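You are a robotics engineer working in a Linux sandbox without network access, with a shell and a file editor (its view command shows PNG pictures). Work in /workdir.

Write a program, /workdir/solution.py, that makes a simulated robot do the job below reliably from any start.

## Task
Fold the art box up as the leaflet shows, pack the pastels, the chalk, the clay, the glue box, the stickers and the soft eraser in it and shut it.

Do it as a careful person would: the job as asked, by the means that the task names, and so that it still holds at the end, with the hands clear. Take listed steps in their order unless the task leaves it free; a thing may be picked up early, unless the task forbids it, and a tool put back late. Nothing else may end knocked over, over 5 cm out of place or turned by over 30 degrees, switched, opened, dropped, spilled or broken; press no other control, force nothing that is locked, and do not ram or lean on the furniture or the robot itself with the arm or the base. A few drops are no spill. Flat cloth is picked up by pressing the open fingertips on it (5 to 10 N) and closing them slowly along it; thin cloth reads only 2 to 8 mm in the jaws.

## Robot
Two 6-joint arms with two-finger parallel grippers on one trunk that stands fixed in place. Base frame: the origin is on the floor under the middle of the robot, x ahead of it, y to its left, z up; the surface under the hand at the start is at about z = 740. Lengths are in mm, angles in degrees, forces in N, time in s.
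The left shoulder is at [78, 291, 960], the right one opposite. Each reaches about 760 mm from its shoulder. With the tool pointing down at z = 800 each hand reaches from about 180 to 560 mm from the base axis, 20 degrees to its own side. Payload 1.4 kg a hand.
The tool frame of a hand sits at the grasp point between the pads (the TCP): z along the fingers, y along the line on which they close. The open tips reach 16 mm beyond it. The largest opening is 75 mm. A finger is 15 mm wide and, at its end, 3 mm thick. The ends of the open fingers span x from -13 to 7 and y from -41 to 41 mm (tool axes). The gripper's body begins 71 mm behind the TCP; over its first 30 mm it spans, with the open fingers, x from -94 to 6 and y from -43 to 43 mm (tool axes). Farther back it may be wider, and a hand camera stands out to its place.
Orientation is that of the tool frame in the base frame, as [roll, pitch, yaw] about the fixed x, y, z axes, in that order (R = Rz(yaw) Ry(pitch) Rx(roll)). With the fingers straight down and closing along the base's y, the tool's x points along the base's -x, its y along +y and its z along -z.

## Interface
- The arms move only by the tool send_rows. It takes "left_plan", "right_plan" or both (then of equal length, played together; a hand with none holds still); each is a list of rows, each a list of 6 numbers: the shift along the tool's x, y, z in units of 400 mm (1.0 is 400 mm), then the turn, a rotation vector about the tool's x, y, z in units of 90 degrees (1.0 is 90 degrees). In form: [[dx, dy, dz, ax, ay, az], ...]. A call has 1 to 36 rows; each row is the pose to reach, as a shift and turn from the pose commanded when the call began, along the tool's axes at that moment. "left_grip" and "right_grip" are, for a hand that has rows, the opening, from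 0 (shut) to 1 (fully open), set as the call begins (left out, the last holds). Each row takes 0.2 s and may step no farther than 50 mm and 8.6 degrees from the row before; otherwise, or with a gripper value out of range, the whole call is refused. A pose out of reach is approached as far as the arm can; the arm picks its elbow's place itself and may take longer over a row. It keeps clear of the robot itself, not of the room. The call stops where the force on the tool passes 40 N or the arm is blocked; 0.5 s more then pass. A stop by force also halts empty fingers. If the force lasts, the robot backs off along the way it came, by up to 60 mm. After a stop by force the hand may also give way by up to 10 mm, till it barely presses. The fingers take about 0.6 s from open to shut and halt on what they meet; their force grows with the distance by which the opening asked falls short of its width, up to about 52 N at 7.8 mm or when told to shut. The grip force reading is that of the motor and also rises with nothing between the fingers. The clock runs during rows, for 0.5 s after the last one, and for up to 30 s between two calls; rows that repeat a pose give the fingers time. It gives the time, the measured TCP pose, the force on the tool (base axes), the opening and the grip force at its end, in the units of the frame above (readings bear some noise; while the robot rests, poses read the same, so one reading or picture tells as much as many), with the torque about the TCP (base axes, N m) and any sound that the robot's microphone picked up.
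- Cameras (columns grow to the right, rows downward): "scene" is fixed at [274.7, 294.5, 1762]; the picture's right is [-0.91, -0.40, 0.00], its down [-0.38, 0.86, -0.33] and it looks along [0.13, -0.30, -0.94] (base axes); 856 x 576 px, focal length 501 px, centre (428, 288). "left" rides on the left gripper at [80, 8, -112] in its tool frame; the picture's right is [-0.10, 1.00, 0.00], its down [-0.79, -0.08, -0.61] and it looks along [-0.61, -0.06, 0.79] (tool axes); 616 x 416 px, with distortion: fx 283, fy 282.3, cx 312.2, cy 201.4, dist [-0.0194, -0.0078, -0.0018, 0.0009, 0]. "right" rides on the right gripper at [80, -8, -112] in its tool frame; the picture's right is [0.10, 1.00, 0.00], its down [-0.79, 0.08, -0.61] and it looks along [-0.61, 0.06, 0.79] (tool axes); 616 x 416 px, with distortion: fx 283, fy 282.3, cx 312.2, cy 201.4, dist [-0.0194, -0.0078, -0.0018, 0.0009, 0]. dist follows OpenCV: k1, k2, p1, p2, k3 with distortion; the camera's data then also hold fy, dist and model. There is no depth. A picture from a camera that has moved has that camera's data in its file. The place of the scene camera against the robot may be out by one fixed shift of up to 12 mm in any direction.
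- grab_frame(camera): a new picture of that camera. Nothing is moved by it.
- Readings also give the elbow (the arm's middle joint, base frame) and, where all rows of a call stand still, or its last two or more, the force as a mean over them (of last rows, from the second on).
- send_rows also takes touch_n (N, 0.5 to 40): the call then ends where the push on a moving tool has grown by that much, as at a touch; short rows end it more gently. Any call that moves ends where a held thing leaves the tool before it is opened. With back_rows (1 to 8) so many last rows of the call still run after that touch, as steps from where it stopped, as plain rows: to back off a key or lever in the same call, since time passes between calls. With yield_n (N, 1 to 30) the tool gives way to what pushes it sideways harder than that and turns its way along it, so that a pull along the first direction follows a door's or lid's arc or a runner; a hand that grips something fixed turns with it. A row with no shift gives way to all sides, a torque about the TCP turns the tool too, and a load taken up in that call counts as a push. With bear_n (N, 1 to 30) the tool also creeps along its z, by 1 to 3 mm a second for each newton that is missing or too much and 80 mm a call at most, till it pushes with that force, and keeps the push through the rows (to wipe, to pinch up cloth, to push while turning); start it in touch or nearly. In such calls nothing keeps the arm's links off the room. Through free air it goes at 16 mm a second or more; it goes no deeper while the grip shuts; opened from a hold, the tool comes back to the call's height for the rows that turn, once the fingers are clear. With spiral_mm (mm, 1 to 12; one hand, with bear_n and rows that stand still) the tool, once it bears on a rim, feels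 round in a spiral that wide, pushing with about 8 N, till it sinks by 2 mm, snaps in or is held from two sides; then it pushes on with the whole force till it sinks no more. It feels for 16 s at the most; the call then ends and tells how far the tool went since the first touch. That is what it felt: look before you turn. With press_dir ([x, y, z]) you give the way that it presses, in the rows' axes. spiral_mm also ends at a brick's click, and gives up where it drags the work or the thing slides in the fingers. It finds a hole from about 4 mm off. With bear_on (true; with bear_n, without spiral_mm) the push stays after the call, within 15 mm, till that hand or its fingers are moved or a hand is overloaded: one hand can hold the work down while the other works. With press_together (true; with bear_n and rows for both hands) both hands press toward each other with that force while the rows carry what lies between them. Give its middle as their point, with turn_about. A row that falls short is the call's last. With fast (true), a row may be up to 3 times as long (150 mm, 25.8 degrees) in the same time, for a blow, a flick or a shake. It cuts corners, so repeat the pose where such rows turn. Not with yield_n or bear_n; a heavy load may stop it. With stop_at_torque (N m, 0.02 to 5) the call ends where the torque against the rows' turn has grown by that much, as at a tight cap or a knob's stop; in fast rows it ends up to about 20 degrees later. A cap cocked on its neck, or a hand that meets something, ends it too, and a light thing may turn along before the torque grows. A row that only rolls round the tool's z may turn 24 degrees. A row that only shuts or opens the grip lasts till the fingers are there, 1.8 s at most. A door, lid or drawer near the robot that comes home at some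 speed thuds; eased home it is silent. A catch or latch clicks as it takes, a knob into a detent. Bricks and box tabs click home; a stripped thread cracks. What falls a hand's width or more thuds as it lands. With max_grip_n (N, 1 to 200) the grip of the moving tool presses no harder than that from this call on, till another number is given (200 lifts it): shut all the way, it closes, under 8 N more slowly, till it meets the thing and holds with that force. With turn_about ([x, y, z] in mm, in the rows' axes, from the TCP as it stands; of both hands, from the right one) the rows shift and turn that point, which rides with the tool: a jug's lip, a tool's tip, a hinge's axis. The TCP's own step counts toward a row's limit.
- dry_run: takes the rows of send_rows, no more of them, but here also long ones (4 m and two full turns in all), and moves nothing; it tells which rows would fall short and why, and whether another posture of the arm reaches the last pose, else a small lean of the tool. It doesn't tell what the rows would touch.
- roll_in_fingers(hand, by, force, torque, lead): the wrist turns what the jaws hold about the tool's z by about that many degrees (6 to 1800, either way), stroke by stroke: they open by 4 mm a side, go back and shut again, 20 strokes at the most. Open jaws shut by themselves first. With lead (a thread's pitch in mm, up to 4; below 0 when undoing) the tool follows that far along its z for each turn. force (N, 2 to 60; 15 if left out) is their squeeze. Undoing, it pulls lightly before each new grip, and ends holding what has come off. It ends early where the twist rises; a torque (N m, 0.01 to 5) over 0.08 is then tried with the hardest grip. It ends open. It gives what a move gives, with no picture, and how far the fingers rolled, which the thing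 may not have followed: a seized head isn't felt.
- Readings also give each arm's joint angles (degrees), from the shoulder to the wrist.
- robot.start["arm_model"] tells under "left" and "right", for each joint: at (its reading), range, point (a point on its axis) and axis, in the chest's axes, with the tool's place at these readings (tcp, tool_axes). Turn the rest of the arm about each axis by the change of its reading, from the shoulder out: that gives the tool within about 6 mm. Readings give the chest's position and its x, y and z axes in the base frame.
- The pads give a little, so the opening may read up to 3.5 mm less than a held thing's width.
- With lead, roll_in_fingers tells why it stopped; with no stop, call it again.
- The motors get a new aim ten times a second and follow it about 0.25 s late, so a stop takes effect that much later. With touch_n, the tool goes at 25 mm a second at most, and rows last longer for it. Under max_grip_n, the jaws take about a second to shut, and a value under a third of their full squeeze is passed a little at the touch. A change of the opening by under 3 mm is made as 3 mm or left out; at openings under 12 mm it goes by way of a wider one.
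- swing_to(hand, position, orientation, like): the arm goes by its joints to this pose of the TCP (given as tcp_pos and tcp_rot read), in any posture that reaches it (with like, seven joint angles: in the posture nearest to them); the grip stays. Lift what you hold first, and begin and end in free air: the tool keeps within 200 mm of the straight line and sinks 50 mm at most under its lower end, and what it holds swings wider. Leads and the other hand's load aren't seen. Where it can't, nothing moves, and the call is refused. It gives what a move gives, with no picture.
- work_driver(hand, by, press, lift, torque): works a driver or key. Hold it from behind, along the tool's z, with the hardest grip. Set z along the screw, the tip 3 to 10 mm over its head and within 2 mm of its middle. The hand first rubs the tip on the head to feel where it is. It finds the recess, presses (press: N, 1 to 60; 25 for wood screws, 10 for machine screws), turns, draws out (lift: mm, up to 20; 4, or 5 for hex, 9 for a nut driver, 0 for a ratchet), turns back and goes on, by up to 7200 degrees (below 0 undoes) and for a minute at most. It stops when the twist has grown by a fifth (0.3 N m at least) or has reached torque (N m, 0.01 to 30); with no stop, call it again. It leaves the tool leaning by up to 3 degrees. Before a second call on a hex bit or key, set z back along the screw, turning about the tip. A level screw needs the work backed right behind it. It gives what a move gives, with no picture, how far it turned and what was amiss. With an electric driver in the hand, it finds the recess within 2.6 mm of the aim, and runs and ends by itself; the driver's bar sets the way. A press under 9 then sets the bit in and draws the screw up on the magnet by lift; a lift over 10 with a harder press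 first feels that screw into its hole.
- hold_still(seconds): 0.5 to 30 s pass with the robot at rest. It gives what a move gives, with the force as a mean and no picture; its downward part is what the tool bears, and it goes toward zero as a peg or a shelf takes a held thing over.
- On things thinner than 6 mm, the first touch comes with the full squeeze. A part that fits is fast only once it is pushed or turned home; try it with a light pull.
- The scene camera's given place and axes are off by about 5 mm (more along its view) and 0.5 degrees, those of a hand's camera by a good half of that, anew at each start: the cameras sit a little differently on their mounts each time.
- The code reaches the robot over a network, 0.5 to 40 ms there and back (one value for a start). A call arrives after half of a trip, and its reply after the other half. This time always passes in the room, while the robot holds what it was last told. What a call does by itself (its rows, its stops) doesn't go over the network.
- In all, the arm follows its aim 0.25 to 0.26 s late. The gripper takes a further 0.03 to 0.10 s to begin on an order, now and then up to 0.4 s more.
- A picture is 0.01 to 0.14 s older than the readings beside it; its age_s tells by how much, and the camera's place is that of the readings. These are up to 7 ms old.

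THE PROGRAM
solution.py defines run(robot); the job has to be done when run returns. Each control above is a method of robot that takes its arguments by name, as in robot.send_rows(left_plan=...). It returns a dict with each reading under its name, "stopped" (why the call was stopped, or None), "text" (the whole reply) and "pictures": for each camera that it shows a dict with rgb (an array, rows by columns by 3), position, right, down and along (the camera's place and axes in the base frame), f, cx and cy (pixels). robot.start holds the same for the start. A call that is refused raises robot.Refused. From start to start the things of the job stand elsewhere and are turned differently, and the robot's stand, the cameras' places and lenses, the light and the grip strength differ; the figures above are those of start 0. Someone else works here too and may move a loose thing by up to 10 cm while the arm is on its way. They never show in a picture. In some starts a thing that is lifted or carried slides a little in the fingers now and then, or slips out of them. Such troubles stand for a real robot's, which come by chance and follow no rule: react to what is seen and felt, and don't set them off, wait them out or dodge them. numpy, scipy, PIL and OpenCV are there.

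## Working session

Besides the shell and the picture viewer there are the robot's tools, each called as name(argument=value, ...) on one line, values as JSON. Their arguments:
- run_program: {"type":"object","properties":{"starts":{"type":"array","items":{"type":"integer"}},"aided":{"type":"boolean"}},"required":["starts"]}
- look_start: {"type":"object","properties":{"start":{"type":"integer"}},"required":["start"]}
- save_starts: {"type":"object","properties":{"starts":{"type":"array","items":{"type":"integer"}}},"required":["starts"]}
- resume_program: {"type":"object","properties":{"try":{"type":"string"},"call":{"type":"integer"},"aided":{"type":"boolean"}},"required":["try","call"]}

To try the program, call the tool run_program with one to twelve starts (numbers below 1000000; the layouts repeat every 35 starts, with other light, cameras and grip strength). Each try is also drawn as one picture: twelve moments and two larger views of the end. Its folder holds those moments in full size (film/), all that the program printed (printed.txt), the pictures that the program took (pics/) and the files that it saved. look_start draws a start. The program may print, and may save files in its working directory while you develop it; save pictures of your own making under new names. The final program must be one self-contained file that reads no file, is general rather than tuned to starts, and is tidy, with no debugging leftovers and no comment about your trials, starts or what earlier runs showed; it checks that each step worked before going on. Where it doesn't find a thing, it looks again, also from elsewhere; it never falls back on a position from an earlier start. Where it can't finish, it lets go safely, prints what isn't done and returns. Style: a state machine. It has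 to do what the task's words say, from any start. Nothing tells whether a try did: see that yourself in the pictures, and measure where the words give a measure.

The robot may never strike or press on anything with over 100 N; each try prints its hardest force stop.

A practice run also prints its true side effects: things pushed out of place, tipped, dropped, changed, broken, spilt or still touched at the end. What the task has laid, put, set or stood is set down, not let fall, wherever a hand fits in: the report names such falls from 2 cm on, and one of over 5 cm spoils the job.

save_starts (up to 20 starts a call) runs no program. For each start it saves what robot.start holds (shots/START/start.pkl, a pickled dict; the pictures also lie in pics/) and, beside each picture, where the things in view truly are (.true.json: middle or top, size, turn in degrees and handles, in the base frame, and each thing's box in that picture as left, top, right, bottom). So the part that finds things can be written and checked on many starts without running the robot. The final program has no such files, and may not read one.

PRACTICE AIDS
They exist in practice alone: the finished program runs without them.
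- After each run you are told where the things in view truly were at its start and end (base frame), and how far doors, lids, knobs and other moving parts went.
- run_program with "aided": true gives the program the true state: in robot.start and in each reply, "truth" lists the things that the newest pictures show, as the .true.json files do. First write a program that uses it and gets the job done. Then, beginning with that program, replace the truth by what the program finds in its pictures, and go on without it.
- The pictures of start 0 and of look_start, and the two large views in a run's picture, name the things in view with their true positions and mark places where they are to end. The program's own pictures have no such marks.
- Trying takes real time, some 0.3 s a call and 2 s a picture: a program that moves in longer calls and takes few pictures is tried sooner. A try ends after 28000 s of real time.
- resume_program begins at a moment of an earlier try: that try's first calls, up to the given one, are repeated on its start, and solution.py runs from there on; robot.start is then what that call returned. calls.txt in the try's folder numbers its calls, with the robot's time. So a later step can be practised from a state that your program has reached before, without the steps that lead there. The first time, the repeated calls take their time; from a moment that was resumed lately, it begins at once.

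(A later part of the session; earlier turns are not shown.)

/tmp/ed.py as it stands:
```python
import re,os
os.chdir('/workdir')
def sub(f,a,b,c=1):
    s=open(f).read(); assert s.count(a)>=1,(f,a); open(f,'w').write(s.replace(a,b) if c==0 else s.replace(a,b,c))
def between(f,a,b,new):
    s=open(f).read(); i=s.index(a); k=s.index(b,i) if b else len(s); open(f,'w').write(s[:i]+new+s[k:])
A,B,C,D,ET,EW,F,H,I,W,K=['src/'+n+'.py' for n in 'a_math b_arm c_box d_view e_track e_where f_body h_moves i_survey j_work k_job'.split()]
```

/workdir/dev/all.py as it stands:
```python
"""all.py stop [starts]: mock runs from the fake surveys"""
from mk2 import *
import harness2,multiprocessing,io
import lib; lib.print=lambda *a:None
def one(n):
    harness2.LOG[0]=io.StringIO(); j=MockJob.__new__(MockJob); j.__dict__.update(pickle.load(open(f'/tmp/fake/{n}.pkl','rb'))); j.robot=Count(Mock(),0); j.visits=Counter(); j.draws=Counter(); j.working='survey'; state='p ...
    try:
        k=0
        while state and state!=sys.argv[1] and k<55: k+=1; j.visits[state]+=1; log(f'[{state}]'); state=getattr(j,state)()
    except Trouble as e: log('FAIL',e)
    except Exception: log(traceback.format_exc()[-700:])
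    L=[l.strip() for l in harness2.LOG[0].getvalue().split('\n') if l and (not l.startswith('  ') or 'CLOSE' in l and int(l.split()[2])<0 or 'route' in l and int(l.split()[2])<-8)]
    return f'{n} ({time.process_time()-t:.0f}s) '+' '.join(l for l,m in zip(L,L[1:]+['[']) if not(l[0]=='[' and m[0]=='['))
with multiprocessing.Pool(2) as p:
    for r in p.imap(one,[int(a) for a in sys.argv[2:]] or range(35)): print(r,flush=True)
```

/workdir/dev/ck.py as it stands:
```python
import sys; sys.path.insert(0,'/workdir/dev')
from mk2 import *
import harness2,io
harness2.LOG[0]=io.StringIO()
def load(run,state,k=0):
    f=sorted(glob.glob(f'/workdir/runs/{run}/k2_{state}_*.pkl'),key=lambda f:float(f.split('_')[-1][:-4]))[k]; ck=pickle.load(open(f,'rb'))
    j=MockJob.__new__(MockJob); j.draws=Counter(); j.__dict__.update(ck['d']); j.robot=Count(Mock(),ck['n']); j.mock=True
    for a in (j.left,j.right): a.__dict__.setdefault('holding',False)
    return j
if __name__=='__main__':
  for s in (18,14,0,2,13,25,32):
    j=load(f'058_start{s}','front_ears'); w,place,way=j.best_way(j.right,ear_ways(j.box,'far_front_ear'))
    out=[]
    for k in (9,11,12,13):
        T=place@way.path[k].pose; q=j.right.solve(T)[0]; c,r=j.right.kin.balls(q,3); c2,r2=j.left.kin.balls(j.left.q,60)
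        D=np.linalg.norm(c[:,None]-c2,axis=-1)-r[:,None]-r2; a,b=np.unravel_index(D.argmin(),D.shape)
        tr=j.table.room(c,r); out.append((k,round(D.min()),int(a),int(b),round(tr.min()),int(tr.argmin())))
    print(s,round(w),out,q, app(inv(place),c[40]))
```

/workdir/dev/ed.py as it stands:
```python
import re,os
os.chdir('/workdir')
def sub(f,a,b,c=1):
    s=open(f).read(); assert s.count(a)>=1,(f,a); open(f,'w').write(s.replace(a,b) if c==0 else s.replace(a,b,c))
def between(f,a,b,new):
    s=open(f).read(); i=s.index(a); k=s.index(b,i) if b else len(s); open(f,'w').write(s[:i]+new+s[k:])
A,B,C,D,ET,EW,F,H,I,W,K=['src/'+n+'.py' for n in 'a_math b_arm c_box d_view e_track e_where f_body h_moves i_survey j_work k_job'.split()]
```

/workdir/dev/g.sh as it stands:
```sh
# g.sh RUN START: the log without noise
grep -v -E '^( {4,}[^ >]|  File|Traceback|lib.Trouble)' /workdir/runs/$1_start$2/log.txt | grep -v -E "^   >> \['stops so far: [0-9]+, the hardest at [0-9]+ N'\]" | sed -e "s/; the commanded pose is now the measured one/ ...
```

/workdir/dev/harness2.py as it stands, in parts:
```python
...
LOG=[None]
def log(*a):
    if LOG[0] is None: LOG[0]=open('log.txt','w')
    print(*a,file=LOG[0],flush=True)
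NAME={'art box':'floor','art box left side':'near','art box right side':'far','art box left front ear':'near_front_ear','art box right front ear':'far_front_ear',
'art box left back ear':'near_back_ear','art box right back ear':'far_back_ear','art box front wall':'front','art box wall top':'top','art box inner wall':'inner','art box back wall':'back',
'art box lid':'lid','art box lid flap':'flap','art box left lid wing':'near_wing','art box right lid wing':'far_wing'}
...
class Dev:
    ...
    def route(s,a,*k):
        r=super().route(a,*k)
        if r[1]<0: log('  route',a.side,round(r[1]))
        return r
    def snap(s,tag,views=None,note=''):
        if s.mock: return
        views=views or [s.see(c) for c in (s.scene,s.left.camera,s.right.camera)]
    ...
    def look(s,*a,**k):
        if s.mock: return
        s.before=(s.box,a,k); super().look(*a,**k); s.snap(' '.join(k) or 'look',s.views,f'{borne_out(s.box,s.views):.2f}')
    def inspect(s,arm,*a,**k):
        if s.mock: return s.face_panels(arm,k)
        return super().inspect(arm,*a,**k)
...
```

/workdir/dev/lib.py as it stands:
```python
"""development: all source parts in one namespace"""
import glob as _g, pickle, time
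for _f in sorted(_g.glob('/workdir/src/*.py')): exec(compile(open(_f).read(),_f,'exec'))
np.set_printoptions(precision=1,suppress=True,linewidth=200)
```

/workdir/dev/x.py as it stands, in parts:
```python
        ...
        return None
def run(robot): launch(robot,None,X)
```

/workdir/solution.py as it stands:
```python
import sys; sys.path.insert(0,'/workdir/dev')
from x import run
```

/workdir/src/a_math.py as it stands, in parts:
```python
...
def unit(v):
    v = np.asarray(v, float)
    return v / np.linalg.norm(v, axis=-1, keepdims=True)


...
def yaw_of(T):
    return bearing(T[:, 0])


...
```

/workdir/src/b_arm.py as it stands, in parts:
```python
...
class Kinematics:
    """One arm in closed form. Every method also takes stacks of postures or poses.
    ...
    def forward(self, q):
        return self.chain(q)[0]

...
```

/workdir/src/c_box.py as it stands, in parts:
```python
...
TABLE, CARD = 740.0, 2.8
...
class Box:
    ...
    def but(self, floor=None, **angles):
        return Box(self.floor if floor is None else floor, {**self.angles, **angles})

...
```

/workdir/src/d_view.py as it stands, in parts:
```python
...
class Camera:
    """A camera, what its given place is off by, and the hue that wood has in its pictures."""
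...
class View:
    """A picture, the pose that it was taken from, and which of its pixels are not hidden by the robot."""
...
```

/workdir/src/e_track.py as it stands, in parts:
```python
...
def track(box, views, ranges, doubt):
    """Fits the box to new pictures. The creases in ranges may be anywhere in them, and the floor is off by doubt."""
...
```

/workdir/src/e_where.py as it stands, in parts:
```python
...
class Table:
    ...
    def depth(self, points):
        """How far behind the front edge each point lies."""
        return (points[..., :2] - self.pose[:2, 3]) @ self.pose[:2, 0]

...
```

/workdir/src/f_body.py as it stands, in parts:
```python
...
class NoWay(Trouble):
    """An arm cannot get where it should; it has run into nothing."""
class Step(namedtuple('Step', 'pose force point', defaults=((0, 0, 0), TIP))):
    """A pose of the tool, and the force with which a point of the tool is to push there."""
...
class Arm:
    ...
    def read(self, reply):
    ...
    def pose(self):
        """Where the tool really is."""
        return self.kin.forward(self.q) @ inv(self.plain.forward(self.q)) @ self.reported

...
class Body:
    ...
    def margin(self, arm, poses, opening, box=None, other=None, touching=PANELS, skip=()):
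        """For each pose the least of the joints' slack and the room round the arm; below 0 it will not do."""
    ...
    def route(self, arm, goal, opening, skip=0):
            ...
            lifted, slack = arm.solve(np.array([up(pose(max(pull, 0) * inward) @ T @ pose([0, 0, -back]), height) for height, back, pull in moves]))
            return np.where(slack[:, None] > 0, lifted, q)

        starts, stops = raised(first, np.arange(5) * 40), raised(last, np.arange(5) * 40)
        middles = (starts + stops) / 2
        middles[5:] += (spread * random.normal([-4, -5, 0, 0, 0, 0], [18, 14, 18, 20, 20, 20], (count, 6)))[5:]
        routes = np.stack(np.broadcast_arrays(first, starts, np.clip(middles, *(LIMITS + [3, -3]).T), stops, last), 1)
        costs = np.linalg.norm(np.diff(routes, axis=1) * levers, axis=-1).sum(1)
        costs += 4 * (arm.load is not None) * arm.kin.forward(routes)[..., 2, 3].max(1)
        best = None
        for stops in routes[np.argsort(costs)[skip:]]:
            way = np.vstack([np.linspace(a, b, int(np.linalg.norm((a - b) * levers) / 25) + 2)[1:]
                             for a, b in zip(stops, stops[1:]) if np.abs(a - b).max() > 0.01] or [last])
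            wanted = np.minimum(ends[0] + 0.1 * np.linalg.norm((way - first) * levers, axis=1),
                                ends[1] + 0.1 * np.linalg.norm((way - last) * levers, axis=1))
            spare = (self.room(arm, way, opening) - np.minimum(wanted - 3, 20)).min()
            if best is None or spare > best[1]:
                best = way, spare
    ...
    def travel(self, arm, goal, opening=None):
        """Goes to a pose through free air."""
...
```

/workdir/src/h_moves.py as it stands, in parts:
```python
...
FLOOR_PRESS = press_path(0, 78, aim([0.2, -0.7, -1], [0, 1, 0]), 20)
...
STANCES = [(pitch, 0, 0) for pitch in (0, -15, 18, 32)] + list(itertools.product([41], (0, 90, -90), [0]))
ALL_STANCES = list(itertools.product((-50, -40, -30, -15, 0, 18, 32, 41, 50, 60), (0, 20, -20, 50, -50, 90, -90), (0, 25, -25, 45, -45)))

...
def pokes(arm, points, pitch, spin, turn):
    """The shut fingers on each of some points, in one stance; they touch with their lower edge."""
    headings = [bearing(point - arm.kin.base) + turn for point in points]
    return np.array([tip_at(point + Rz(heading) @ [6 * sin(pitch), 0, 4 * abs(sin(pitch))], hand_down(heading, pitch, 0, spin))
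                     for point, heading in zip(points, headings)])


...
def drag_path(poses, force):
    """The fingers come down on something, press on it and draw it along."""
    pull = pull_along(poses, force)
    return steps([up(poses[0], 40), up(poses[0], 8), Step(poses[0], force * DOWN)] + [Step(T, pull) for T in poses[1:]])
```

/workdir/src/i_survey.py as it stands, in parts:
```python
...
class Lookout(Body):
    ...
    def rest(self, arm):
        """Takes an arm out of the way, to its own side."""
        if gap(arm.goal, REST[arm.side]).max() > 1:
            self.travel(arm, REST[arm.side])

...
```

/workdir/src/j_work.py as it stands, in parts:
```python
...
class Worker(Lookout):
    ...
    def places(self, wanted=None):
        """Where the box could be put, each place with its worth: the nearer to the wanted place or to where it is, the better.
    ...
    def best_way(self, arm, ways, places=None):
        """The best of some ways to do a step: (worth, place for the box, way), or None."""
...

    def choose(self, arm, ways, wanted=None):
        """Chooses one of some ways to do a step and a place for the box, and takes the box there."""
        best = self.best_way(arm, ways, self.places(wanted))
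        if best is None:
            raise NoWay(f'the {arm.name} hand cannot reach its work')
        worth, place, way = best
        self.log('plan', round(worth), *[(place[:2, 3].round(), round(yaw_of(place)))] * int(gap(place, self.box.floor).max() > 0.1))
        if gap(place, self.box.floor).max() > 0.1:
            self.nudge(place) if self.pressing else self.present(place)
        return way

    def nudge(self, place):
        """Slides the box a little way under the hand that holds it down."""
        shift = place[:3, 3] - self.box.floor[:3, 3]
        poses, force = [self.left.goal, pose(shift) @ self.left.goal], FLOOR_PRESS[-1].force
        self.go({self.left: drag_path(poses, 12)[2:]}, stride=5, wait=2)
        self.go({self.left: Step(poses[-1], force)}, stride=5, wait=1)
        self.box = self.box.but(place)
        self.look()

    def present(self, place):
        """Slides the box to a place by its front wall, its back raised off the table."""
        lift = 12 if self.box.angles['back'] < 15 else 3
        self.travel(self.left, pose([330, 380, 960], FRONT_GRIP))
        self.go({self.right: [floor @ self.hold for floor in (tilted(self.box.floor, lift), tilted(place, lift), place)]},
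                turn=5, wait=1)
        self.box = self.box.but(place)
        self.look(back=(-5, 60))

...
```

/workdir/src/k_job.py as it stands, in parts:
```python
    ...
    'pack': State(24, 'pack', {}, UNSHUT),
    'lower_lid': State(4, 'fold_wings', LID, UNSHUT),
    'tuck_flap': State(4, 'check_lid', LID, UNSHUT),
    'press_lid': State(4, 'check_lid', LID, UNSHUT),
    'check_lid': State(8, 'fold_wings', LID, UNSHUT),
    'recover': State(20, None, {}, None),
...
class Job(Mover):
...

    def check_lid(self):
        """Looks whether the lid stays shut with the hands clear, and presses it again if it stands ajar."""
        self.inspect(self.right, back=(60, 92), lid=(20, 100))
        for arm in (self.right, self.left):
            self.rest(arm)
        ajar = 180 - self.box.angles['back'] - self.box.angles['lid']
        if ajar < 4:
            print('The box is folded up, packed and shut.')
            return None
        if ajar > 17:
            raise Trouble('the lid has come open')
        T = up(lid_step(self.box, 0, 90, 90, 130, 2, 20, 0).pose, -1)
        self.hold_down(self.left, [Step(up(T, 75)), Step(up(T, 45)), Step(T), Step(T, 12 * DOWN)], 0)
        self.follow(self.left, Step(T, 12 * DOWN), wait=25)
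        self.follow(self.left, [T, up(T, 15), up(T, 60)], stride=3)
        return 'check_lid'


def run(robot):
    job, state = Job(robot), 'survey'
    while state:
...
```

```bash
cd /workdir; grep -v "CLOSE\|poked" runs/077_start2118/log.txt | cut -c1-140 | tail -34
```

```text
stance (60, -20, 0) unreachable 0
  OFF right [102.7  15.9] call 63 [  5.5  57.2  93.4 -28.3  93.3 -46.2] [  5.4  62.1  95.1 -19.2  91.3 -44.7]
  drawn: r tip [ 273.  -340.4   13.3] err [-5.5 -3.  -8.8] [-0.4  1.6 -0.5] F [3.1 0.  9.4] w 0.0
stance (60, 50, 0) xz -0.56 yz -0.66 moved 7 way 14
  OFF right [102.1  16.4] call 71 [  7.   58.9  99.  -35.4  94.6 -85.2] [  7.   63.3 100.8 -25.3  92.3 -83.3]
  OFF right [123.8  21. ] call 72 [  7.2  57.9 103.  -39.   94.6 -85.1] [  7.2  62.  106.1 -25.1  93.2 -82.7]
  drawn: r tip [ 264.5 -339.2   10. ] err [ -6.9  -2.2 -12. ] [-0.2  2.1 -0.5] F [1.5 0.  8.9] w 0.0
stance (60, 90, 0) xz -0.0 yz -0.87 moved 5 way 14
  drawn: r tip [ 252.7 -340.1   15.4] err [-9.5 -0.5 -6.3] [-0.2  2.6  0.1] F [-0.   0.5 11.4] w 0.0
stance (50, 0, 0) xz -0.77 yz 0.0 moved 0 way 14
  drawn: r tip [ 254.  -339.6   15. ] err [-9.3 -1.8 -6.7] [-0.4  2.4 -0.3] F [ 1.4 -0.3 12.5] w 0.0
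stance (50, 20, 0) xz -0.72 yz -0.26 moved 0 way 14
  drawn: r tip [ 256.8 -339.7   14.5] err [-7.  -1.9 -7.1] [-0.5  2.1 -0.1] F [ 2.6 -0.6  9. ] w 0.0
stance (50, 50, 0) xz -0.49 yz -0.59 moved 0 way 14
  drawn: r tip [ 258.3 -338.7   16.4] err [-4.4  0.5 -4.9] [-0.1  1.1  0.2] F [ 3.9 -0.1  8.9] w 0.0
stance (41, 0, 0) xz -0.66 yz 0.0 moved 11 way 14
  drawn: r tip [ 245.8 -340.2   14.9] err [-6.8 -1.1 -6.4] [-0.3  1.8 -0.1] F [ 2.7 -0.3 10.6] w 0.0
stance (41, 50, 0) xz -0.42 yz -0.5 moved 11 way 14
  OFF right [83.4 13. ] call 115 [  6.5  51.9  93.   -3.2  92.4 -83.9] [  6.7  56.3  94.6   3.6  90.3 -82.7]
  drawn: r tip [ 234.1 -341.7   12.2] err [-7.1 -1.8 -9. ] [-0.2  2.  -0.4] F [ 3.5  0.  10.3] w 0.0
stance (41, 90, 0) xz -0.0 yz -0.66 moved 11 way 14
  drawn: r tip [ 241.2 -340.5   18.5] err [-1.7  0.9 -2.2] [0.1 0.3 0.2] F [-4.   0.2  9.1] w 0.0
stance (32, 0, 0) xz -0.53 yz 0.0 moved 21 way -14
  drawn: r tip [ 249.9 -339.3   15.2] err [-3.5 -0.6 -6.8] [ 0.3  1.1 -0.1] F [ 3.6 -0.2  8.3] w 0.0
stance (60, -50, 0) xz -0.56 yz 0.66 moved 2 way 14
  OFF right [98.  16.1] call 137 [ -4.8  56.6 105.1 -39.2  84.1  88.3] [ -4.6  60.8 106.8 -29.1  85.9  86.4]
  OFF right [120.2  20.9] call 138 [ -4.9  55.8 108.9 -42.9  84.   88.3] [ -4.8  59.7 111.9 -28.8  85.   85.8]
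  drawn: r tip [ 245.3 -341.8   10.5] err [ -6.4  -1.5 -11.6] [-0.   1.9 -0.1] F [ 2.7 -0.8  8.9] w 0.0
stance (60, -90, 0) xz -0.0 yz 0.87 moved 11 way 14
  OFF right [88.3 14.5] call 145 [ -4.6  50.1 106.4 -23.9  84.6  87.1] [ -4.4  54.4 107.9 -15.4  86.8  85.8]
  drawn: r tip [ 251.6 -339.5   14.4] err [-3.3 -1.7 -7.2] [-0.3  1.3 -0.3] F [-0.9  0.6  6.3] w 0.0
stance (50, -90, 0) xz -0.0 yz 0.77 moved 3 way -14
stance (18, 0, 0) unreachable -9
== None at call 147, 294 s, cpu 1.7
```

```bash
cd /workdir; cat > dev/e9.py <<'EOF'
from ed import *
between(H,"ALL_STANCES = ","\n\n\n","""ALL_STANCES = [(pitch, spin, turn) for pitch in (-50, -42, -30, -15, 0, 18, 32, 42, 50, 60) for spin in (0, 20, -20, 50, -50, 70, -70, 90, -90)
               for turn in (0, 15, -15, 30, -30, 45, -45, 60, -60) if abs(pitch) < 45 or abs(spin) == 90]  # the others slip""")
between(K,"    def check_lid(self):","\n\ndef run(robot)",'''    def check_lid(self):
        """Looks whether the lid stays shut with the hands clear, and presses it again if it stands ajar."""
        self.box = self.box.but(back=88) if self.box.angles['back'] > 75 else self.box
        self.inspect(self.right, back=(self.box.angles['back'] - 3, self.box.angles['back'] + 3), lid=(0, 100))
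        for arm in (self.right, self.left):
            self.rest(arm)
        ajar = 180 - self.box.angles['back'] - self.box.angles['lid']
        if ajar < 4:
            print('The box is folded up, packed and shut.')
            return None
        if ajar > 17:
            return 'fold_wings'
        spot = app(self.box.but(back=88, lid=94)['lid'], [130, 0, -CARD / 2])
        options = [(arm, pokes(arm, [spot], *stance)[0]) for stance in STANCES for arm in (self.left, self.right)]
        arm, T = max(options, key=lambda option: min(self.margin(option[0], [option[1], up(option[1], 60)], 0).min(), 10))
        self.travel(arm, up(T, 60), 0)
        self.go({arm: [up(T, 30), T, Step(T, 12 * DOWN)]}, stride=5, wait=25)
        self.go({arm: [T, up(T, 15), up(T, 60)]}, stride=3)
        return 'check_lid'
''')
sub(K,"""    'lower_lid': State(4, 'fold_wings', LID, UNSHUT),""","""    'lower_lid': State(4, 'fold_wings', LID, UNSHUT),""")
sub(K,"""'check_lid': State(8, 'fold_wings', LID, UNSHUT)""","""'check_lid': State(10, 'check_lid', LID, UNSHUT)""")
between(W,"    def choose(self, arm, ways, wanted=None):","    def present(",'''    def choose(self, arm, ways, wanted=None):
        """Chooses one of some ways to do a step and a place for the box, and takes the box there."""
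        for _ in range(4):
            best = self.best_way(arm, ways, self.places(wanted))
            if best is None:
                break
            _, place, way = best
            self.log('plan', round(best[0]), *[(place[:2, 3].round(), round(yaw_of(place)))] * int(gap(place, self.box.floor).max() > 0.1))
            if gap(place, self.box.floor).max() < 0.1:
                return way
            if not self.pressing:
                self.present(place)
                return way
            self.nudge(place)
            if self.best_way(arm, [way]):
                return way
        raise NoWay(f'the {arm.name} hand cannot reach its work')

    def nudge(self, place):
        """Slides the box a little way under the hand that holds it down; the soft arm has to go some way farther."""
        shift = place[:3, 3] - self.box.floor[:3, 3]
        poses, force = [self.left.pose, pose(shift + 3 * unit(shift)) @ self.left.pose], FLOOR_PRESS[-1].force
        self.go({self.left: drag_path(poses, 12)[2:]}, stride=5, wait=2)
        self.go({self.left: Step(pose(shift) @ poses[0], force)}, stride=5, wait=1)
        self.box = self.box.but(place)
        self.look()

''')
EOF
grep -h -A2 "^plan .*array" runs/069_*/log.txt runs/075_*/log.txt | grep -v "^  \|^--" | paste - - | grep -v "back" | cut -c1-110 | head -20; sed -n '/^def press_path/,/^$/p' src/h_moves.py; grep -n "def but" -A6 src/c_box.py
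```

```text
== pack at call 322, 651 s, cpu 1.6	plan 9 (array([ 395., -105.]), -14)
plan 5 (array([393., -82.]), -10)	plan 9 (array([395., -80.]), -14)
== pack at call 353, 704 s, cpu 1.5	plan 7 (array([370., -30.]), 2)
== pack at call 342, 679 s, cpu 1.5	plan 6 (array([345., -55.]), 2)
== pack at call 354, 713 s, cpu 1.5	plan 0 (array([ 373., -150.]), -17)
SNAP 18 look 0.78 [ 372. -145.] -18 err [-1.6  0.9 -0.3] tilt 0 	plan 9 (array([ 370., -180.]), -22)
== pack at call 446, 811 s, cpu 0.7	plan 5 (array([ 345., -130.]), 10)
== pack at call 319, 630 s, cpu 1.5	plan 5 (array([ 370., -180.]), 18)
== pack at call 363, 683 s, cpu 0.7	plan 7 (array([345., -55.]), 2)
== pack at call 370, 698 s, cpu 1.4	plan -8 (array([ 396., -178.]), -3)
SNAP 11 look 0.80 [ 388. -176.] -3 err [0.6 1.8 0.1] tilt 0 	PRINT front_ears: a pose is out of reach of the r
plan -3 (array([ 401., -189.]), -3)	SNAP 14 look 0.81 [ 392. -185.] -4 err [-0.9  0.7  0.1] tilt 0 
plan -3 (array([ 399., -197.]), -4)	SNAP 17 look 0.81 [ 393. -190.] -4 err [-1.4  0.5 -0.3] tilt 0 
plan -3 (array([ 400., -201.]), -4)	SNAP 20 look 0.70 [ 396. -196.] -5 err [ 0.1 -0.7 -0.3] tilt 0 
plan -2 (array([ 402., -206.]), -4)	plan -1 (array([ 401., -176.]), 0)
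SNAP 27 look 0.81 [ 394. -175.] -1 err [-0.7  0.5 -0.1] tilt 0 ffe=88/85	PRINT front_ears: a pose is out of re
plan 4 (array([ 409., -139.]), -19)	SNAP 12 look 0.82 [ 401. -137.] -20 err [-2.1  0.4  0.2] tilt 0 
plan 5 (array([ 410., -127.]), -15)	plan 7 (array([ 345., -105.]), 2)
== pack at call 330, 677 s, cpu 1.8	plan 5 (array([409., -82.]), -15)
plan 3 (array([ 404., -106.]), -17)	plan 7 (array([ 370., -105.]), 10)
def press_path(x, y, R, force):
    """The fingertips come down on the card and hold it on the table."""
    T = tip_at([x, y, CARD / 2], R)
    return [Step(up(T, 40)), Step(up(T, 8)), Step(T), Step(T, (0, 0, -force))]

51:    def but(self, floor=None, **angles):
52-        return Box(self.floor if floor is None else floor, {**self.angles, **angles})
53-
54-    def __getitem__(self, name):
55-        """The pose of a panel."""
56-        if name not in self.frames:
57-            panel = PANELS[name]
```

```bash
cd /workdir; grep -ln "snap_" dev/*.py | tr '\n' ' '; sed -n '/^def track/,/^def /p' src/e_track.py | cut -c1-160; grep -n "^ON_TABLE\|^IN_HAND" src/*.py; sed -n 1,14p dev/reg.py 2>/dev/null | cut -c1-250
```

```text
dev/harness.py dev/harness2.py dev/mot.py dev/ov.py dev/q21.py dev/show.py dev/v5.py def track(box, views, ranges, doubt):
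    """Fits the box to new pictures. The creases in ranges may be anywhere in them, and the floor is off by doubt."""
    known = ~np.any([CARRIES[name] for name in ranges] + [np.zeros(len(NAMES), bool)], 0)
    box = refine(box, views, {'floor': doubt}, (14, 10, 7, 5, 3), panels=known).box
    for name in ranges:
        box = seek(box, views, name, *ranges[name])
    spread = {name: 6 if name in ranges else 1.5 for name in NAMES[1:] if name in ranges or box.angles[name]}
    return refine(box, views, {'floor': doubt / 2, **spread}, (6, 4, 3, 2))


def locate(box, views, scale=1):
src/e_track.py:158:ON_TABLE, IN_HAND = np.array([5, 5, 0.3, 0.2, 0.2, 2]), np.array([4, 4, 3, 3, 1.5, 2])
```

```bash
cd /workdir; sed -n 1,16p dev/ov.py | cut -c1-260; sed -n '/^def seek/,/^def track/p' src/e_track.py | cut -c1-160
```

```text
"""ov.py run snap cam: overlay the true box on a picture, seen through the calibrated pose"""
import sys,glob
from core import *
def draw(im,p,T,B,ang,col=(0,0,255),k=1):
    for n,P in frames(B,ang).items():
        O=OUT[n]; pts=np.vstack([np.linspace(a,b,12) for a,b in zip(O,np.roll(O,-1,0))]); Q=app(inv(T)@P,np.c_[pts,0*pts[:,0]]); uv=project(p,Q)*k
        for i in range(len(uv)-1):
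            if Q[i,2]>20 and Q[i+1,2]>20 and abs(uv[i:i+2]).max()<3000: cv2.line(im,tuple((uv[i]*16).astype(int)),tuple((uv[i+1]*16).astype(int)),col,1,cv2.LINE_AA,4)
if __name__=='__main__':
    ims=[]
    for a in sys.argv[2:]:
        n,c=a.split(':'); d=pickle.load(open(glob.glob(f'/workdir/runs/{sys.argv[1]}*/snap_{int(n):02d}.pkl')[0],'rb')); p=d['pics'][c]; im=p['rgb'][:,:,::-1].copy(); T=campose(p)
        if c!='scene':
            K=Kin(None,c); q=d['arms'][c][0]; T=K.fk(q+CAL25[c])@inv(K.fk(q))@T
        else: im=im[80:496,120:736].copy(); p=dict(p,cx=p['cx']-120,cy=p['cy']-80)
        draw(im,p,T,d['B'],d['ang']); ims.append(im)
def seek(box, views, crease, low, high):
    """The box with a crease at the angle between low and high that the pictures bear out best."""
    def score(angle):
        found, count = support(box.but(**{crease: angle}), views, CARRIES[crease], radius=4)
        return found - 0.55 * count - 0.1 * abs(angle - box.angles[crease])

    return box.but(**{crease: max(np.arange(low, high + 1, 2 if crease in ('back', 'lid') else 4.0), key=score)})


ON_TABLE, IN_HAND = np.array([5, 5, 0.3, 0.2, 0.2, 2]), np.array([4, 4, 3, 3, 1.5, 2])


def track(box, views, ranges, doubt):
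```

```bash
cd /workdir; sed -n '/^class Camera/,/def project/p' src/d_view.py | cut -c1-150 | head -64; cat > dev/rv.py <<'EOF'
"""views rebuilt from a snap"""
from harness2 import *
def views_of(f):
    d=pickle.load(open(f,'rb')); out=[]; cams={}
    for r in d['raw']:
        m=r['mirror']; side=r['cam']; arm=None
        if side!='scene':
            arm=Arm(side,m); arm.q,arm.reported,arm.command,arm.opening=r['arms'][side]
        cam=arm.camera if arm else Camera('scene'); cam.mount,cam.wood,err=d['cal'][cam.name]
        if arm: arm.kin=Kinematics(side,err)
        v=View(cam,r['pic'],r['balls']); v.raw=r; out.append(v)
    return d,out
def snaps(pattern,state):
    for run in sorted(glob.glob(f'/workdir/runs/{pattern}')):
        cur=None
        for l in open(run+'/log.txt'):
            if l.startswith('=='): cur=l.split()[1]
            if l.startswith('SNAP') and cur==state and os.path.exists(f:=f'{run}/snap_{int(l.split()[1]):02d}.pkl'): yield run.split('/')[-1],f
EOF
cat > dev/q24.py <<'EOF'
from rv import *
for run,f in [*snaps('069_*','check_lid'),*snaps('075_*','check_lid')]:
    d,V=views_of(f); b,a,k=d['before']; T={NAME.get(t['name']):t.get('now') for v in V for t in v.raw['truth']}
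    w=track(b,V,dict(back=(0,92),lid=(0,100)),ON_TABLE).box; n=track(w.but(back=88),V,dict(lid=(20,100)),ON_TABLE).box
    aj=lambda b:round(180-b.angles['back']-b.angles['lid'],1)
    print(run,'true',round(180-T['back']-T['lid'],1),'old',aj(d['box']),'wide',aj(w),'refit',aj(n),flush=True)
EOF
cd dev; python3 q24.py
```

```text
class Camera:
    """A camera, what its given place is off by, and the hue that wood has in its pictures."""

    def __init__(self, name, arm=None):
        self.name, self.arm, self.mount, self.wood = name, arm, np.zeros(6), None
        self.seat = self.latest = None  # its pose in the tool frame, and its latest view
        self.wobble = np.repeat([1.5, 0.35] if arm else [0.7, 0.05], 3)  # how far off a single picture may be


class View:
    """A picture, the pose that it was taken from, and which of its pixels are not hidden by the robot."""

    def __init__(self, camera, picture, balls):
        self.camera, self.q = camera, camera.arm and camera.arm.q
        self.given = pose(picture['position'], aim(picture['along'], picture['right']))
        self.focal = np.array([picture['f'], picture.get('fy', picture['f'])])
        self.centre, self.distortion = np.array([picture['cx'], picture['cy']]), picture.get('dist', np.zeros(5))
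        self.pose = self.expected()
        if camera.arm:
            camera.seat = inv(camera.arm.kin.forward(self.q)) @ self.pose
        camera.latest = self
        rgb = np.ascontiguousarray(picture['rgb'], np.float32)
        self.blue = cv2.GaussianBlur(rgb[..., 2], (0, 0), 0.7)
        red, light, blue = cv2.split(np.log(cv2.GaussianBlur(rgb, (0, 0), 1) + 4))
        hue = cv2.merge([red - light, blue - light])
        self.free = self.clear_of(*balls, light)
        if camera.wood is None:
            camera.wood = self.wood_hue(hue)
        self.hue = (hue - camera.wood).astype(np.float16)
        self.card, wood = self.like(CARD_HUE, 0.3), self.like((0, 0), 0.15)
        light -= np.median(np.r_[light[::4, ::4][wood[::4, ::4] > 0.9], 4.8])
        self.blank = (self.card * np.clip(light / 0.15 + 1, 0, 1) - wood).astype(np.float16)  # 1 on lit card, -1 on wood

    def expected(self, mount=None, kin=None):
        """The camera's pose by the calibration."""
        arm, T = self.camera.arm, self.given @ twist(self.camera.mount if mount is None else mount)
        return T if arm is None else (kin or arm.kin).forward(self.q) @ inv(arm.plain.forward(self.q)) @ T

    def wood_hue(self, hue):
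        """The hue, near the usual one, that much of the table ahead has, with the card's hue beside it."""
        pixels = self.project(np.stack(np.meshgrid(range(350, 700, 8), range(-400, 400, 8), [TABLE]), -1)[:, :, 0])
        hues = sample(hue, pixels)[sample(self.free, pixels) > 0.9]

        def near(middle, radius):
            return hues[np.linalg.norm(hues - middle, axis=1) < radius]

        wood = max(WOOD_HUE + list(itertools.product(np.arange(-0.2, 0.21, 0.02), repeat=2)),
                   key=lambda wood: len(near(wood, 0.04)) ** 0.5 + 0.7 * len(near(wood + CARD_HUE, 0.05)) ** 0.5)
        return np.median(np.vstack([near(wood, 0.06), wood]), 0)

    def like(self, hue, reach):
        """For each pixel 1 if it has this hue, falling to 0 at reach from it."""
        return np.clip(1.5 - 1.5 * cv2.magnitude(*cv2.split(self.hue - np.float32(hue))) / reach, 0, 1)

    def project(self, points):
069_start0 true -1.4 old -0.1 wide -0.1 refit -0.2
069_start12 true -2.4 old -1.2 wide -1.2 refit -2.9
069_start13 true -2.1 old -0.7 wide -0.7 refit -1.1
069_start14 true -1.4 old -0.6 wide -0.6 refit -0.7
069_start15 true -2.3 old -2.2 wide -2.2 refit -2.5
069_start17 true -1.7 old -0.2 wide -0.1 refit -0.2
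069_start2 true -2.4 old -1.7 wide -1.7 refit -2.8
069_start3 true -2.3 old -1.6 wide -1.2 refit -2.1
069_start6 true -1.8 old -0.4 wide -0.4 refit -0.4
069_start8 true -1.7 old -1.0 wide -0.6 refit -0.7
075_start2107 true -2.3 old 6.7 wide 6.7 refit 4.3
075_start2118 true -1.1 old 0.4 wide 0.3 refit 0.3
075_start2120 true -2.3 old -1.7 wide -1.8 refit -2.7
075_start2122 true -1.7 old 0.2 wide -0.4 refit -1.7
075_start2125 true -1.4 old -0.1 wide -0.1 refit -0.2
075_start2126 true -2.0 old -1.3 wide -1.3 refit -1.8
075_start2129 true -0.5 old -0.6 wide -0.6 refit -0.6
075_start2130 true -2.3 old -1.6 wide -1.6 refit -1.3
075_start2131 true -1.3 old -0.3 wide -0.3 refit 0.1
075_start2132 true -2.3 old -0.8 wide -0.8 refit -0.8
075_start2133 true -1.9 old -1.0 wide -1.0 refit -2.2
```

```bash
cd /workdir; python3 - <<'EOF'
s=open('dev/e9.py').read()
s=s.replace("""        self.box = self.box.but(back=88) if self.box.angles['back'] > 75 else self.box
        self.inspect(self.right, back=(self.box.angles['back'] - 3, self.box.angles['back'] + 3), lid=(0, 100))
""","""        self.inspect((self.left, self.right)[self.visits['check_lid'] % 2], back=(0, 92), lid=(0, 100))
""").replace("""            return 'fold_wings'
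        spot""","""            self.inspect(self.left, **LID)
            return 'fold_wings'
        spot""").replace("[self.left.pose, pose(shift + 3 * unit(shift)) @ self.left.pose]","[self.left.goal, pose(shift + 8 * unit(shift)) @ self.left.goal]")
open('dev/e9.py','w').write(s)
EOF
cd dev; python3 e9.py; cat q16.py | cut -c1-200; python3 q16.py | cut -c1-200
```

```text
"""draw plans for every thing of some layouts, with the finished box at its packing place"""
from ck import *
def one(n):
    j=MockJob.__new__(MockJob); j.__dict__.update(pickle.load(open(f'/tmp/fake/{n}.pkl','rb'))); j.robot=Count(Mock(),0); out=[]
    P=on_table(420,-155,-6) if n in(4,7) else on_table(max(380,j.table.pose[0,3]+72),-20,10)
    j.box=Box(P).but(**{k:90 for k in ('near','far','front','top','inner','near_front_ear','far_front_ear','near_back_ear','far_back_ear','near_wing','far_wing')},back=22,flap=80)
    all_=dict(j.blocks)
    for name in THINGS:
        if name not in all_ or j.box.room(all_[name].outline(),0).min()<5: continue
        j.blocks=dict(all_); tg=[(0,P@pose([0,0,12],Rz(y))) for y in range(0,360,90)]; t=time.process_time(); s=''
        for k in range(4):
            if j.plan_move(name,tg): break
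            p=j.plan_draw(name,tg,0)
            if p is None: s+=' NONE'; break
            T=p[2][0]; s+=f' {p[0].side[0]}{(p[1].pose[:2,3]-j.blocks[name].pose[:2,3]).round().astype(int).tolist()} lean {np.degrees(np.arccos(-T[2,2])):.0f} y{T[2,1]:.1f}'; j.blocks[name]=p[1]
        if s: out.append(f'{name[:4]}{all_[name].pose[:2,3].round().astype(int).tolist()}{s} ({time.process_time()-t:.0f}s)')
    return n,out
with multiprocessing.Pool(2) as p:
    for n,o in p.imap(one,[int(a) for a in sys.argv[1:]] or range(35)):
        if o: print(n,' | '.join(o),flush=True)
0 chal[407, 266] l[87, -50] lean 60 y-0.9 (1s)
4 glue[88, -512] r[180, 0] lean 30 y0.0 (1s) | chal[702, -84] r[-90, -156] lean 42 y0.7 (1s) | clay[505, 8] NONE (1s)
6 chal[275, 279] l[47, 174] lean 30 y0.0 (7s)
7 past[771, -144] r[-127, -127] lean 60 y0.9 (0s) | stic[67, -482] r[127, -127] lean 30 y0.2 (1s) | chal[713, 35] l[-42, 42] lean 42 y-0.7 (0s) | clay[643, -70] r[-24, 6] lean 32 y0.5 (1s)
9 clay[399, 245] l[60, 0] lean 60 y-0.9 (1s)
10 past[297, 263] l[90, 156] lean 30 y0.4 (1s) | clay[410, 275] l[60, 0] lean 30 y0.2 (1s)
11 soft[737, -361] r[-156, 90] lean 42 y0.7 (0s)
12 clay[672, 400] l[-174, 47] lean 42 y0.0 (1s)
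19 stic[756, -469] r[-100, 0] lean 60 y0.9 (0s) | clay[389, 228] l[100, 0] lean 60 y-0.9 (2s)
21 chal[744, 279] l[-180, 0] lean 42 y0.7 (0s) | clay[345, 253] l[140, 0] lean 60 y-0.9 (1s)
23 past[320, 320] l[156, -90] lean 15 y0.1 (1s)
24 past[449, 272] l[26, 97] lean 30 y0.2 (1s) | soft[741, -478] r[-174, 47] lean 50 y0.8 (0s)
27 chal[389, 285] l[87, -50] lean 30 y0.2 (1s)
31 past[372, 261] l[97, -26] lean 60 y-0.9 (1s) | clay[684, 344] l[-156, -90] lean 42 y0.2 (1s)
33 clay[621, 105] l[-71, -71] lean 32 y0.2 (1s)
```

```bash
cd /workdir; sh dev/g.sh 075 2130 170 | grep -B6 -A22 "PRINT pack" | grep -v evidence; echo; sh dev/g.sh 075 2122 220 | grep -B6 -A6 "PRINT back_ears"; grep -c "lost" runs/075_*/log.txt | tr '\n' ' '; grep -h "  pick " runs/075_*/log.txt | awk '{gsub(/[\[\]]/," "); if ($(NF-1)>7 || $NF>7) print}'
```

```text
SNAP 33 look 0.85 [373. -31.] 9 err [-0.6  0.5 -0.2] tilt 0 top=84/78 inner=94/101
  found soft eraser [474.8 383.1 748. ] err [ 2.4 -2.   0. ] 0 (60, 26, 16) tilt 0 views 2
  pick soft eraser left [3.  0.6]
  at soft eraser: l tip [167. 392.   2.] err [-0.1  0.4  0. ] [-0.2  0.1  0.2] F [ 0.6  1.1 -0.8] w 51.0
  lifted: l tip [166.7 393.2  36.7] err [-2.4  1.3 -5.4] [-0.1  0.7  0.3] F [ 3.   0.7 -0.8] w 24.9
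   >> ['heard: thud', 'stopped in row 30 (right hand): the held thing left the tool']
PRINT pack: an arm was stopped in row 30 (right hand): the held thing left the tool
== recover at call 485, 888 s, cpu 0.8
SNAP 34 look 0.88 [373. -32.] 9 err [-0.4 -0.1 -0.2] tilt 0 top=84/78 inner=93/101 flap=81/76
  found soft eraser [483.1 182.5 753. ] err [1.2 0.3 0. ] -1 (60, 16, 26) tilt 90 views 6
== pack at call 500, 905 s, cpu 1.4
SNAP 35 look 0.88 [372. -32.] 9 err [-0.7  0.3 -0.4] tilt 0 flap=81/76
  found soft eraser [483.  180.6 753. ] err [-0.9 -0.6  0. ] 0 (60, 16, 26) tilt 90 views 2
  pick soft eraser left [1.9 1.4]
  at soft eraser: l tip [141.2 192.6   1.6] err [-0.3  0.8 -0.7] [ 0.3  0.  -0.3] F [ 0.7 -0.7 -0.1] w 41.8
  lifted: l tip [141.5 192.1  36.6] err [-1.9  0.4 -5.7] [0.2 0.4 0.1] F [ 0.3  0.4 -0.5] w 41.5
  found soft eraser [574.4 134.2 748. ] err [ 6.3 -2.2 -5. ] -5 (60, 26, 16) tilt 90 views 4
  pick soft eraser left [102.6   1.3]
  found soft eraser [573.1 131.2 748. ] err [ 5.  -5.2 -5. ] -6 (60, 26, 16) tilt 90 views 2
  pick soft eraser left [3.3 1.6]
  at soft eraser: l tip [224.2 127.8   6.1] err [-0.1 -0.7  1.9] [-0.1 -0.1  0. ] F [-3.8  1.9  0.4] w 53.6
  lifted: l tip [223.8 129.4  38.1] err [-0.5  0.9 -6.1] [0.2 0.4 0.2] F [ 1.8 -0.6 -0.5] w 52.2
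  found soft eraser [568.8 135.3 753. ] err [ 0.7 -1.1  0. ] 0 (60, 16, 26) tilt 90 views 2
  pick soft eraser left [7.7 0.3]
  found soft eraser [569.3 135.  753. ] err [ 1.3 -1.4  0. ] 0 (60, 16, 26) tilt 90 views 2
  pick soft eraser left [0.6 0.2]
  at soft eraser: l tip [222.6 132.9   7.1] err [1.4 0.1 2.9] [-0.4 -0.2 -0. ] F [ 0.8 -0.7 -0.1] w 41.8
  lifted: l tip [218.6 134.9  36.1] err [-2.6  2.  -8.1] [0.1 0.7 0. ] F [-1.2  0.4 -1.1] w 15.1
  put: l tip [-35.5 -34.2  30.2] err [-0.6  2.9  5. ] [ 0.4  0.4 -0.1] F [-1.6  3.1  3.7] w 15.1

== back_ears at call 227, 442 s, cpu 0.6
plan 7 (array([345., -80.]), 2)
SNAP 14 back 0.85 [346. -81.] 2 err [ 0.5  0.6 -0.2] tilt 0 top=85/81 inner=95/100 back=0
  swept 62: l tip [111.8  64.4  30.2] err [6.7 1.1 3.3] [-0.2 -1.7  0.2] F [-3.8  2.8 -0. ] w 62.0
  swept 0: l tip [100.3  55.5  29.7] err [0.3 8.5 1.7] [ 0.3  0.4 -0.3] F [-1.3  3.4  0.9] w 5.9
   >> ['left hand out of reach, approached as far as the arm can: row 6 (row 6: the arm would meet the other arm; short by 4.0 mm and 0.0 degrees)']
PRINT back_ears: a move fell short
== recover at call 240, 462 s, cpu 0.6
SNAP 15 near_back_ear far_back_ear 0.85 [347. -85.] 2 err [ 0.5  0.7 -0.1] tilt 0 fbe=91? nbe=88? top=84/80 inner=94/99
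SNAP 16 near_back_ear far_back_ear 0.84 [347. -86.] 2 err [ 0.8  0.4 -0.3] tilt 0 fbe=90 nbe=89 top=84/80 inner=94/99
  evidence [[68.0, 85.0], [82.0, 96.0]]
== back_ears at call 251, 479 s, cpu 1.0
  front: r tip [  0.4 -86.3  18.2] err [ 0.4 -3.1  0.2] [ 0.2 -0.4 -0. ] F [-0.9  0.   1.1] w 8.6
runs/075_start2104/log.txt:0 runs/075_start2107/log.txt:0 runs/075_start2118/log.txt:1 runs/075_start2120/log.txt:0 runs/075_start2122/log.txt:0 runs/075_start2125/log.txt:1 runs/075_start2126/log.txt:0 runs/075_start2129/log.txt:0 runs/075_start2130/log.txt:0 runs/075_start2131/log.txt:0 runs/075_start2132/log.txt:0 runs/075_start2133/log.txt:0   pick stickers right  82.1  1.9 
  pick soft eraser left  102.6   1.3 
  pick soft eraser left  7.7 0.3 
```

```bash
cd /workdir/dev; python3 - <<'EOF'
s=open('harness2.py').read()
s=s.replace("""        if r[1]<0: log('  route',a.side,round(r[1]))
""","""        if r[1]<0: log('  route',a.side,round(r[1]))
        if a.load is not None:
            P=a.kin.forward(r[0])[:,:3,3]; d=s.table.depth(P); log('CARRY depth',round(d[0]),round(d.min()),round(d[-1]),'top',round(P[:,2].max()-TABLE))
""")
open('harness2.py','w').write(s)
EOF
time python3 all.py - 4 7 1 13 21 24 > /tmp/all.txt; python3 - <<'EOF'
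import re
for l in open('/tmp/all.txt'): print(l[:8],re.findall(r'CARRY depth (-?\d+ -?\d+ -?\d+ top \d+)',l), re.findall(r'FAIL.*|Traceback.*',l))
EOF
```

```text
4 (60s)  ['39 23 380 top 116', '99 73 73 top 80', '69 59 485 top 140', '484 65 70 top 105', '372 119 125 top 103', '368 125 125 top 100', '125 46 72 top 126', '244 144 144 top 122', '273 139 144 top 121'] []
7 (57s)  ['189 120 120 top 102', '432 149 149 top 121', '324 119 125 top 119', '336 73 73 top 123', '168 72 72 top 132', '256 139 144 top 121'] []
1 (93s)  ['147 62 75 top 200', '265 75 75 top 166', '143 87 87 top 116', '57 56 163 top 122', '147 102 163 top 121', '300 84 84 top 101'] []
13 (64s) ['136 50 50 top 195', '188 46 50 top 194', '312 56 56 top 125', '127 126 138 top 122', '394 130 140 top 156', '327 54 63 top 119'] []
21 (96s) ['250 250 255 top 79', '97 97 135 top 79', '256 75 75 top 149', '129 87 87 top 105', '371 164 164 top 126', '130 120 164 top 122', '62 12 89 top 101', '307 72 72 top 140'] []
24 (41s) ['96 96 155 top 79', '199 115 115 top 79', '155 35 50 top 205', '131 50 50 top 165', '354 52 52 top 126', '89 89 138 top 122', '325 140 140 top 146', '254 54 54 top 101'] []
real	3m42.310s
user	6m46.257s
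sys	0m5.083s
```

```bash
cd /workdir; cat > dev/e10.py <<'EOF'
from ed import *
sub(F,"""        costs += 4 * (arm.load is not None) * arm.kin.forward(routes)[..., 2, 3].max(1)
""","""        if arm.load is not None:  # what slips out is to fall a short way, and onto the table
            points = arm.kin.forward(routes)[..., :3, 3]
            costs += 4 * points[..., 2].max(1) + 4 * np.maximum(70 - self.blocks['table'].depth(points), 0).max(1)
""")
EOF
cd dev; python3 e10.py; python3 all.py - 21 24 > /tmp/all.txt; python3 - <<'EOF'
import re
for l in open('/tmp/all.txt'): print(l[:8],re.findall(r'CARRY depth (-?\d+ -?\d+ -?\d+ top \d+)',l), re.findall(r'FAIL.*|Traceback.*',l))
EOF
python3 - <<'EOF'
from ck import *
j=load('075_start2107','check_lid',0); j.box=j.box.but(back=82,lid=92); j.visits['check_lid']=1; j.robot.r.w={}
print(Job.check_lid(j)); print(harness2.LOG[0].getvalue()[-600:])
EOF
python3 mk2.py -; cat ../solution.py
```

```text
21 (91s) ['250 250 255 top 79', '97 97 135 top 79', '256 75 75 top 149', '129 87 87 top 105', '371 164 164 top 126', '130 120 164 top 122', '65 65 89 top 112', '307 72 72 top 140'] []
24 (40s) ['96 96 155 top 79', '199 115 115 top 79', '155 35 50 top 205', '131 50 50 top 165', '354 52 52 top 126', '89 89 138 top 122', '325 140 140 top 146', '254 54 54 top 101'] []
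check_lid

import sys; sys.path.insert(0,'/workdir/dev')
from harness2 import *
def run(robot): launch(robot,None)
```

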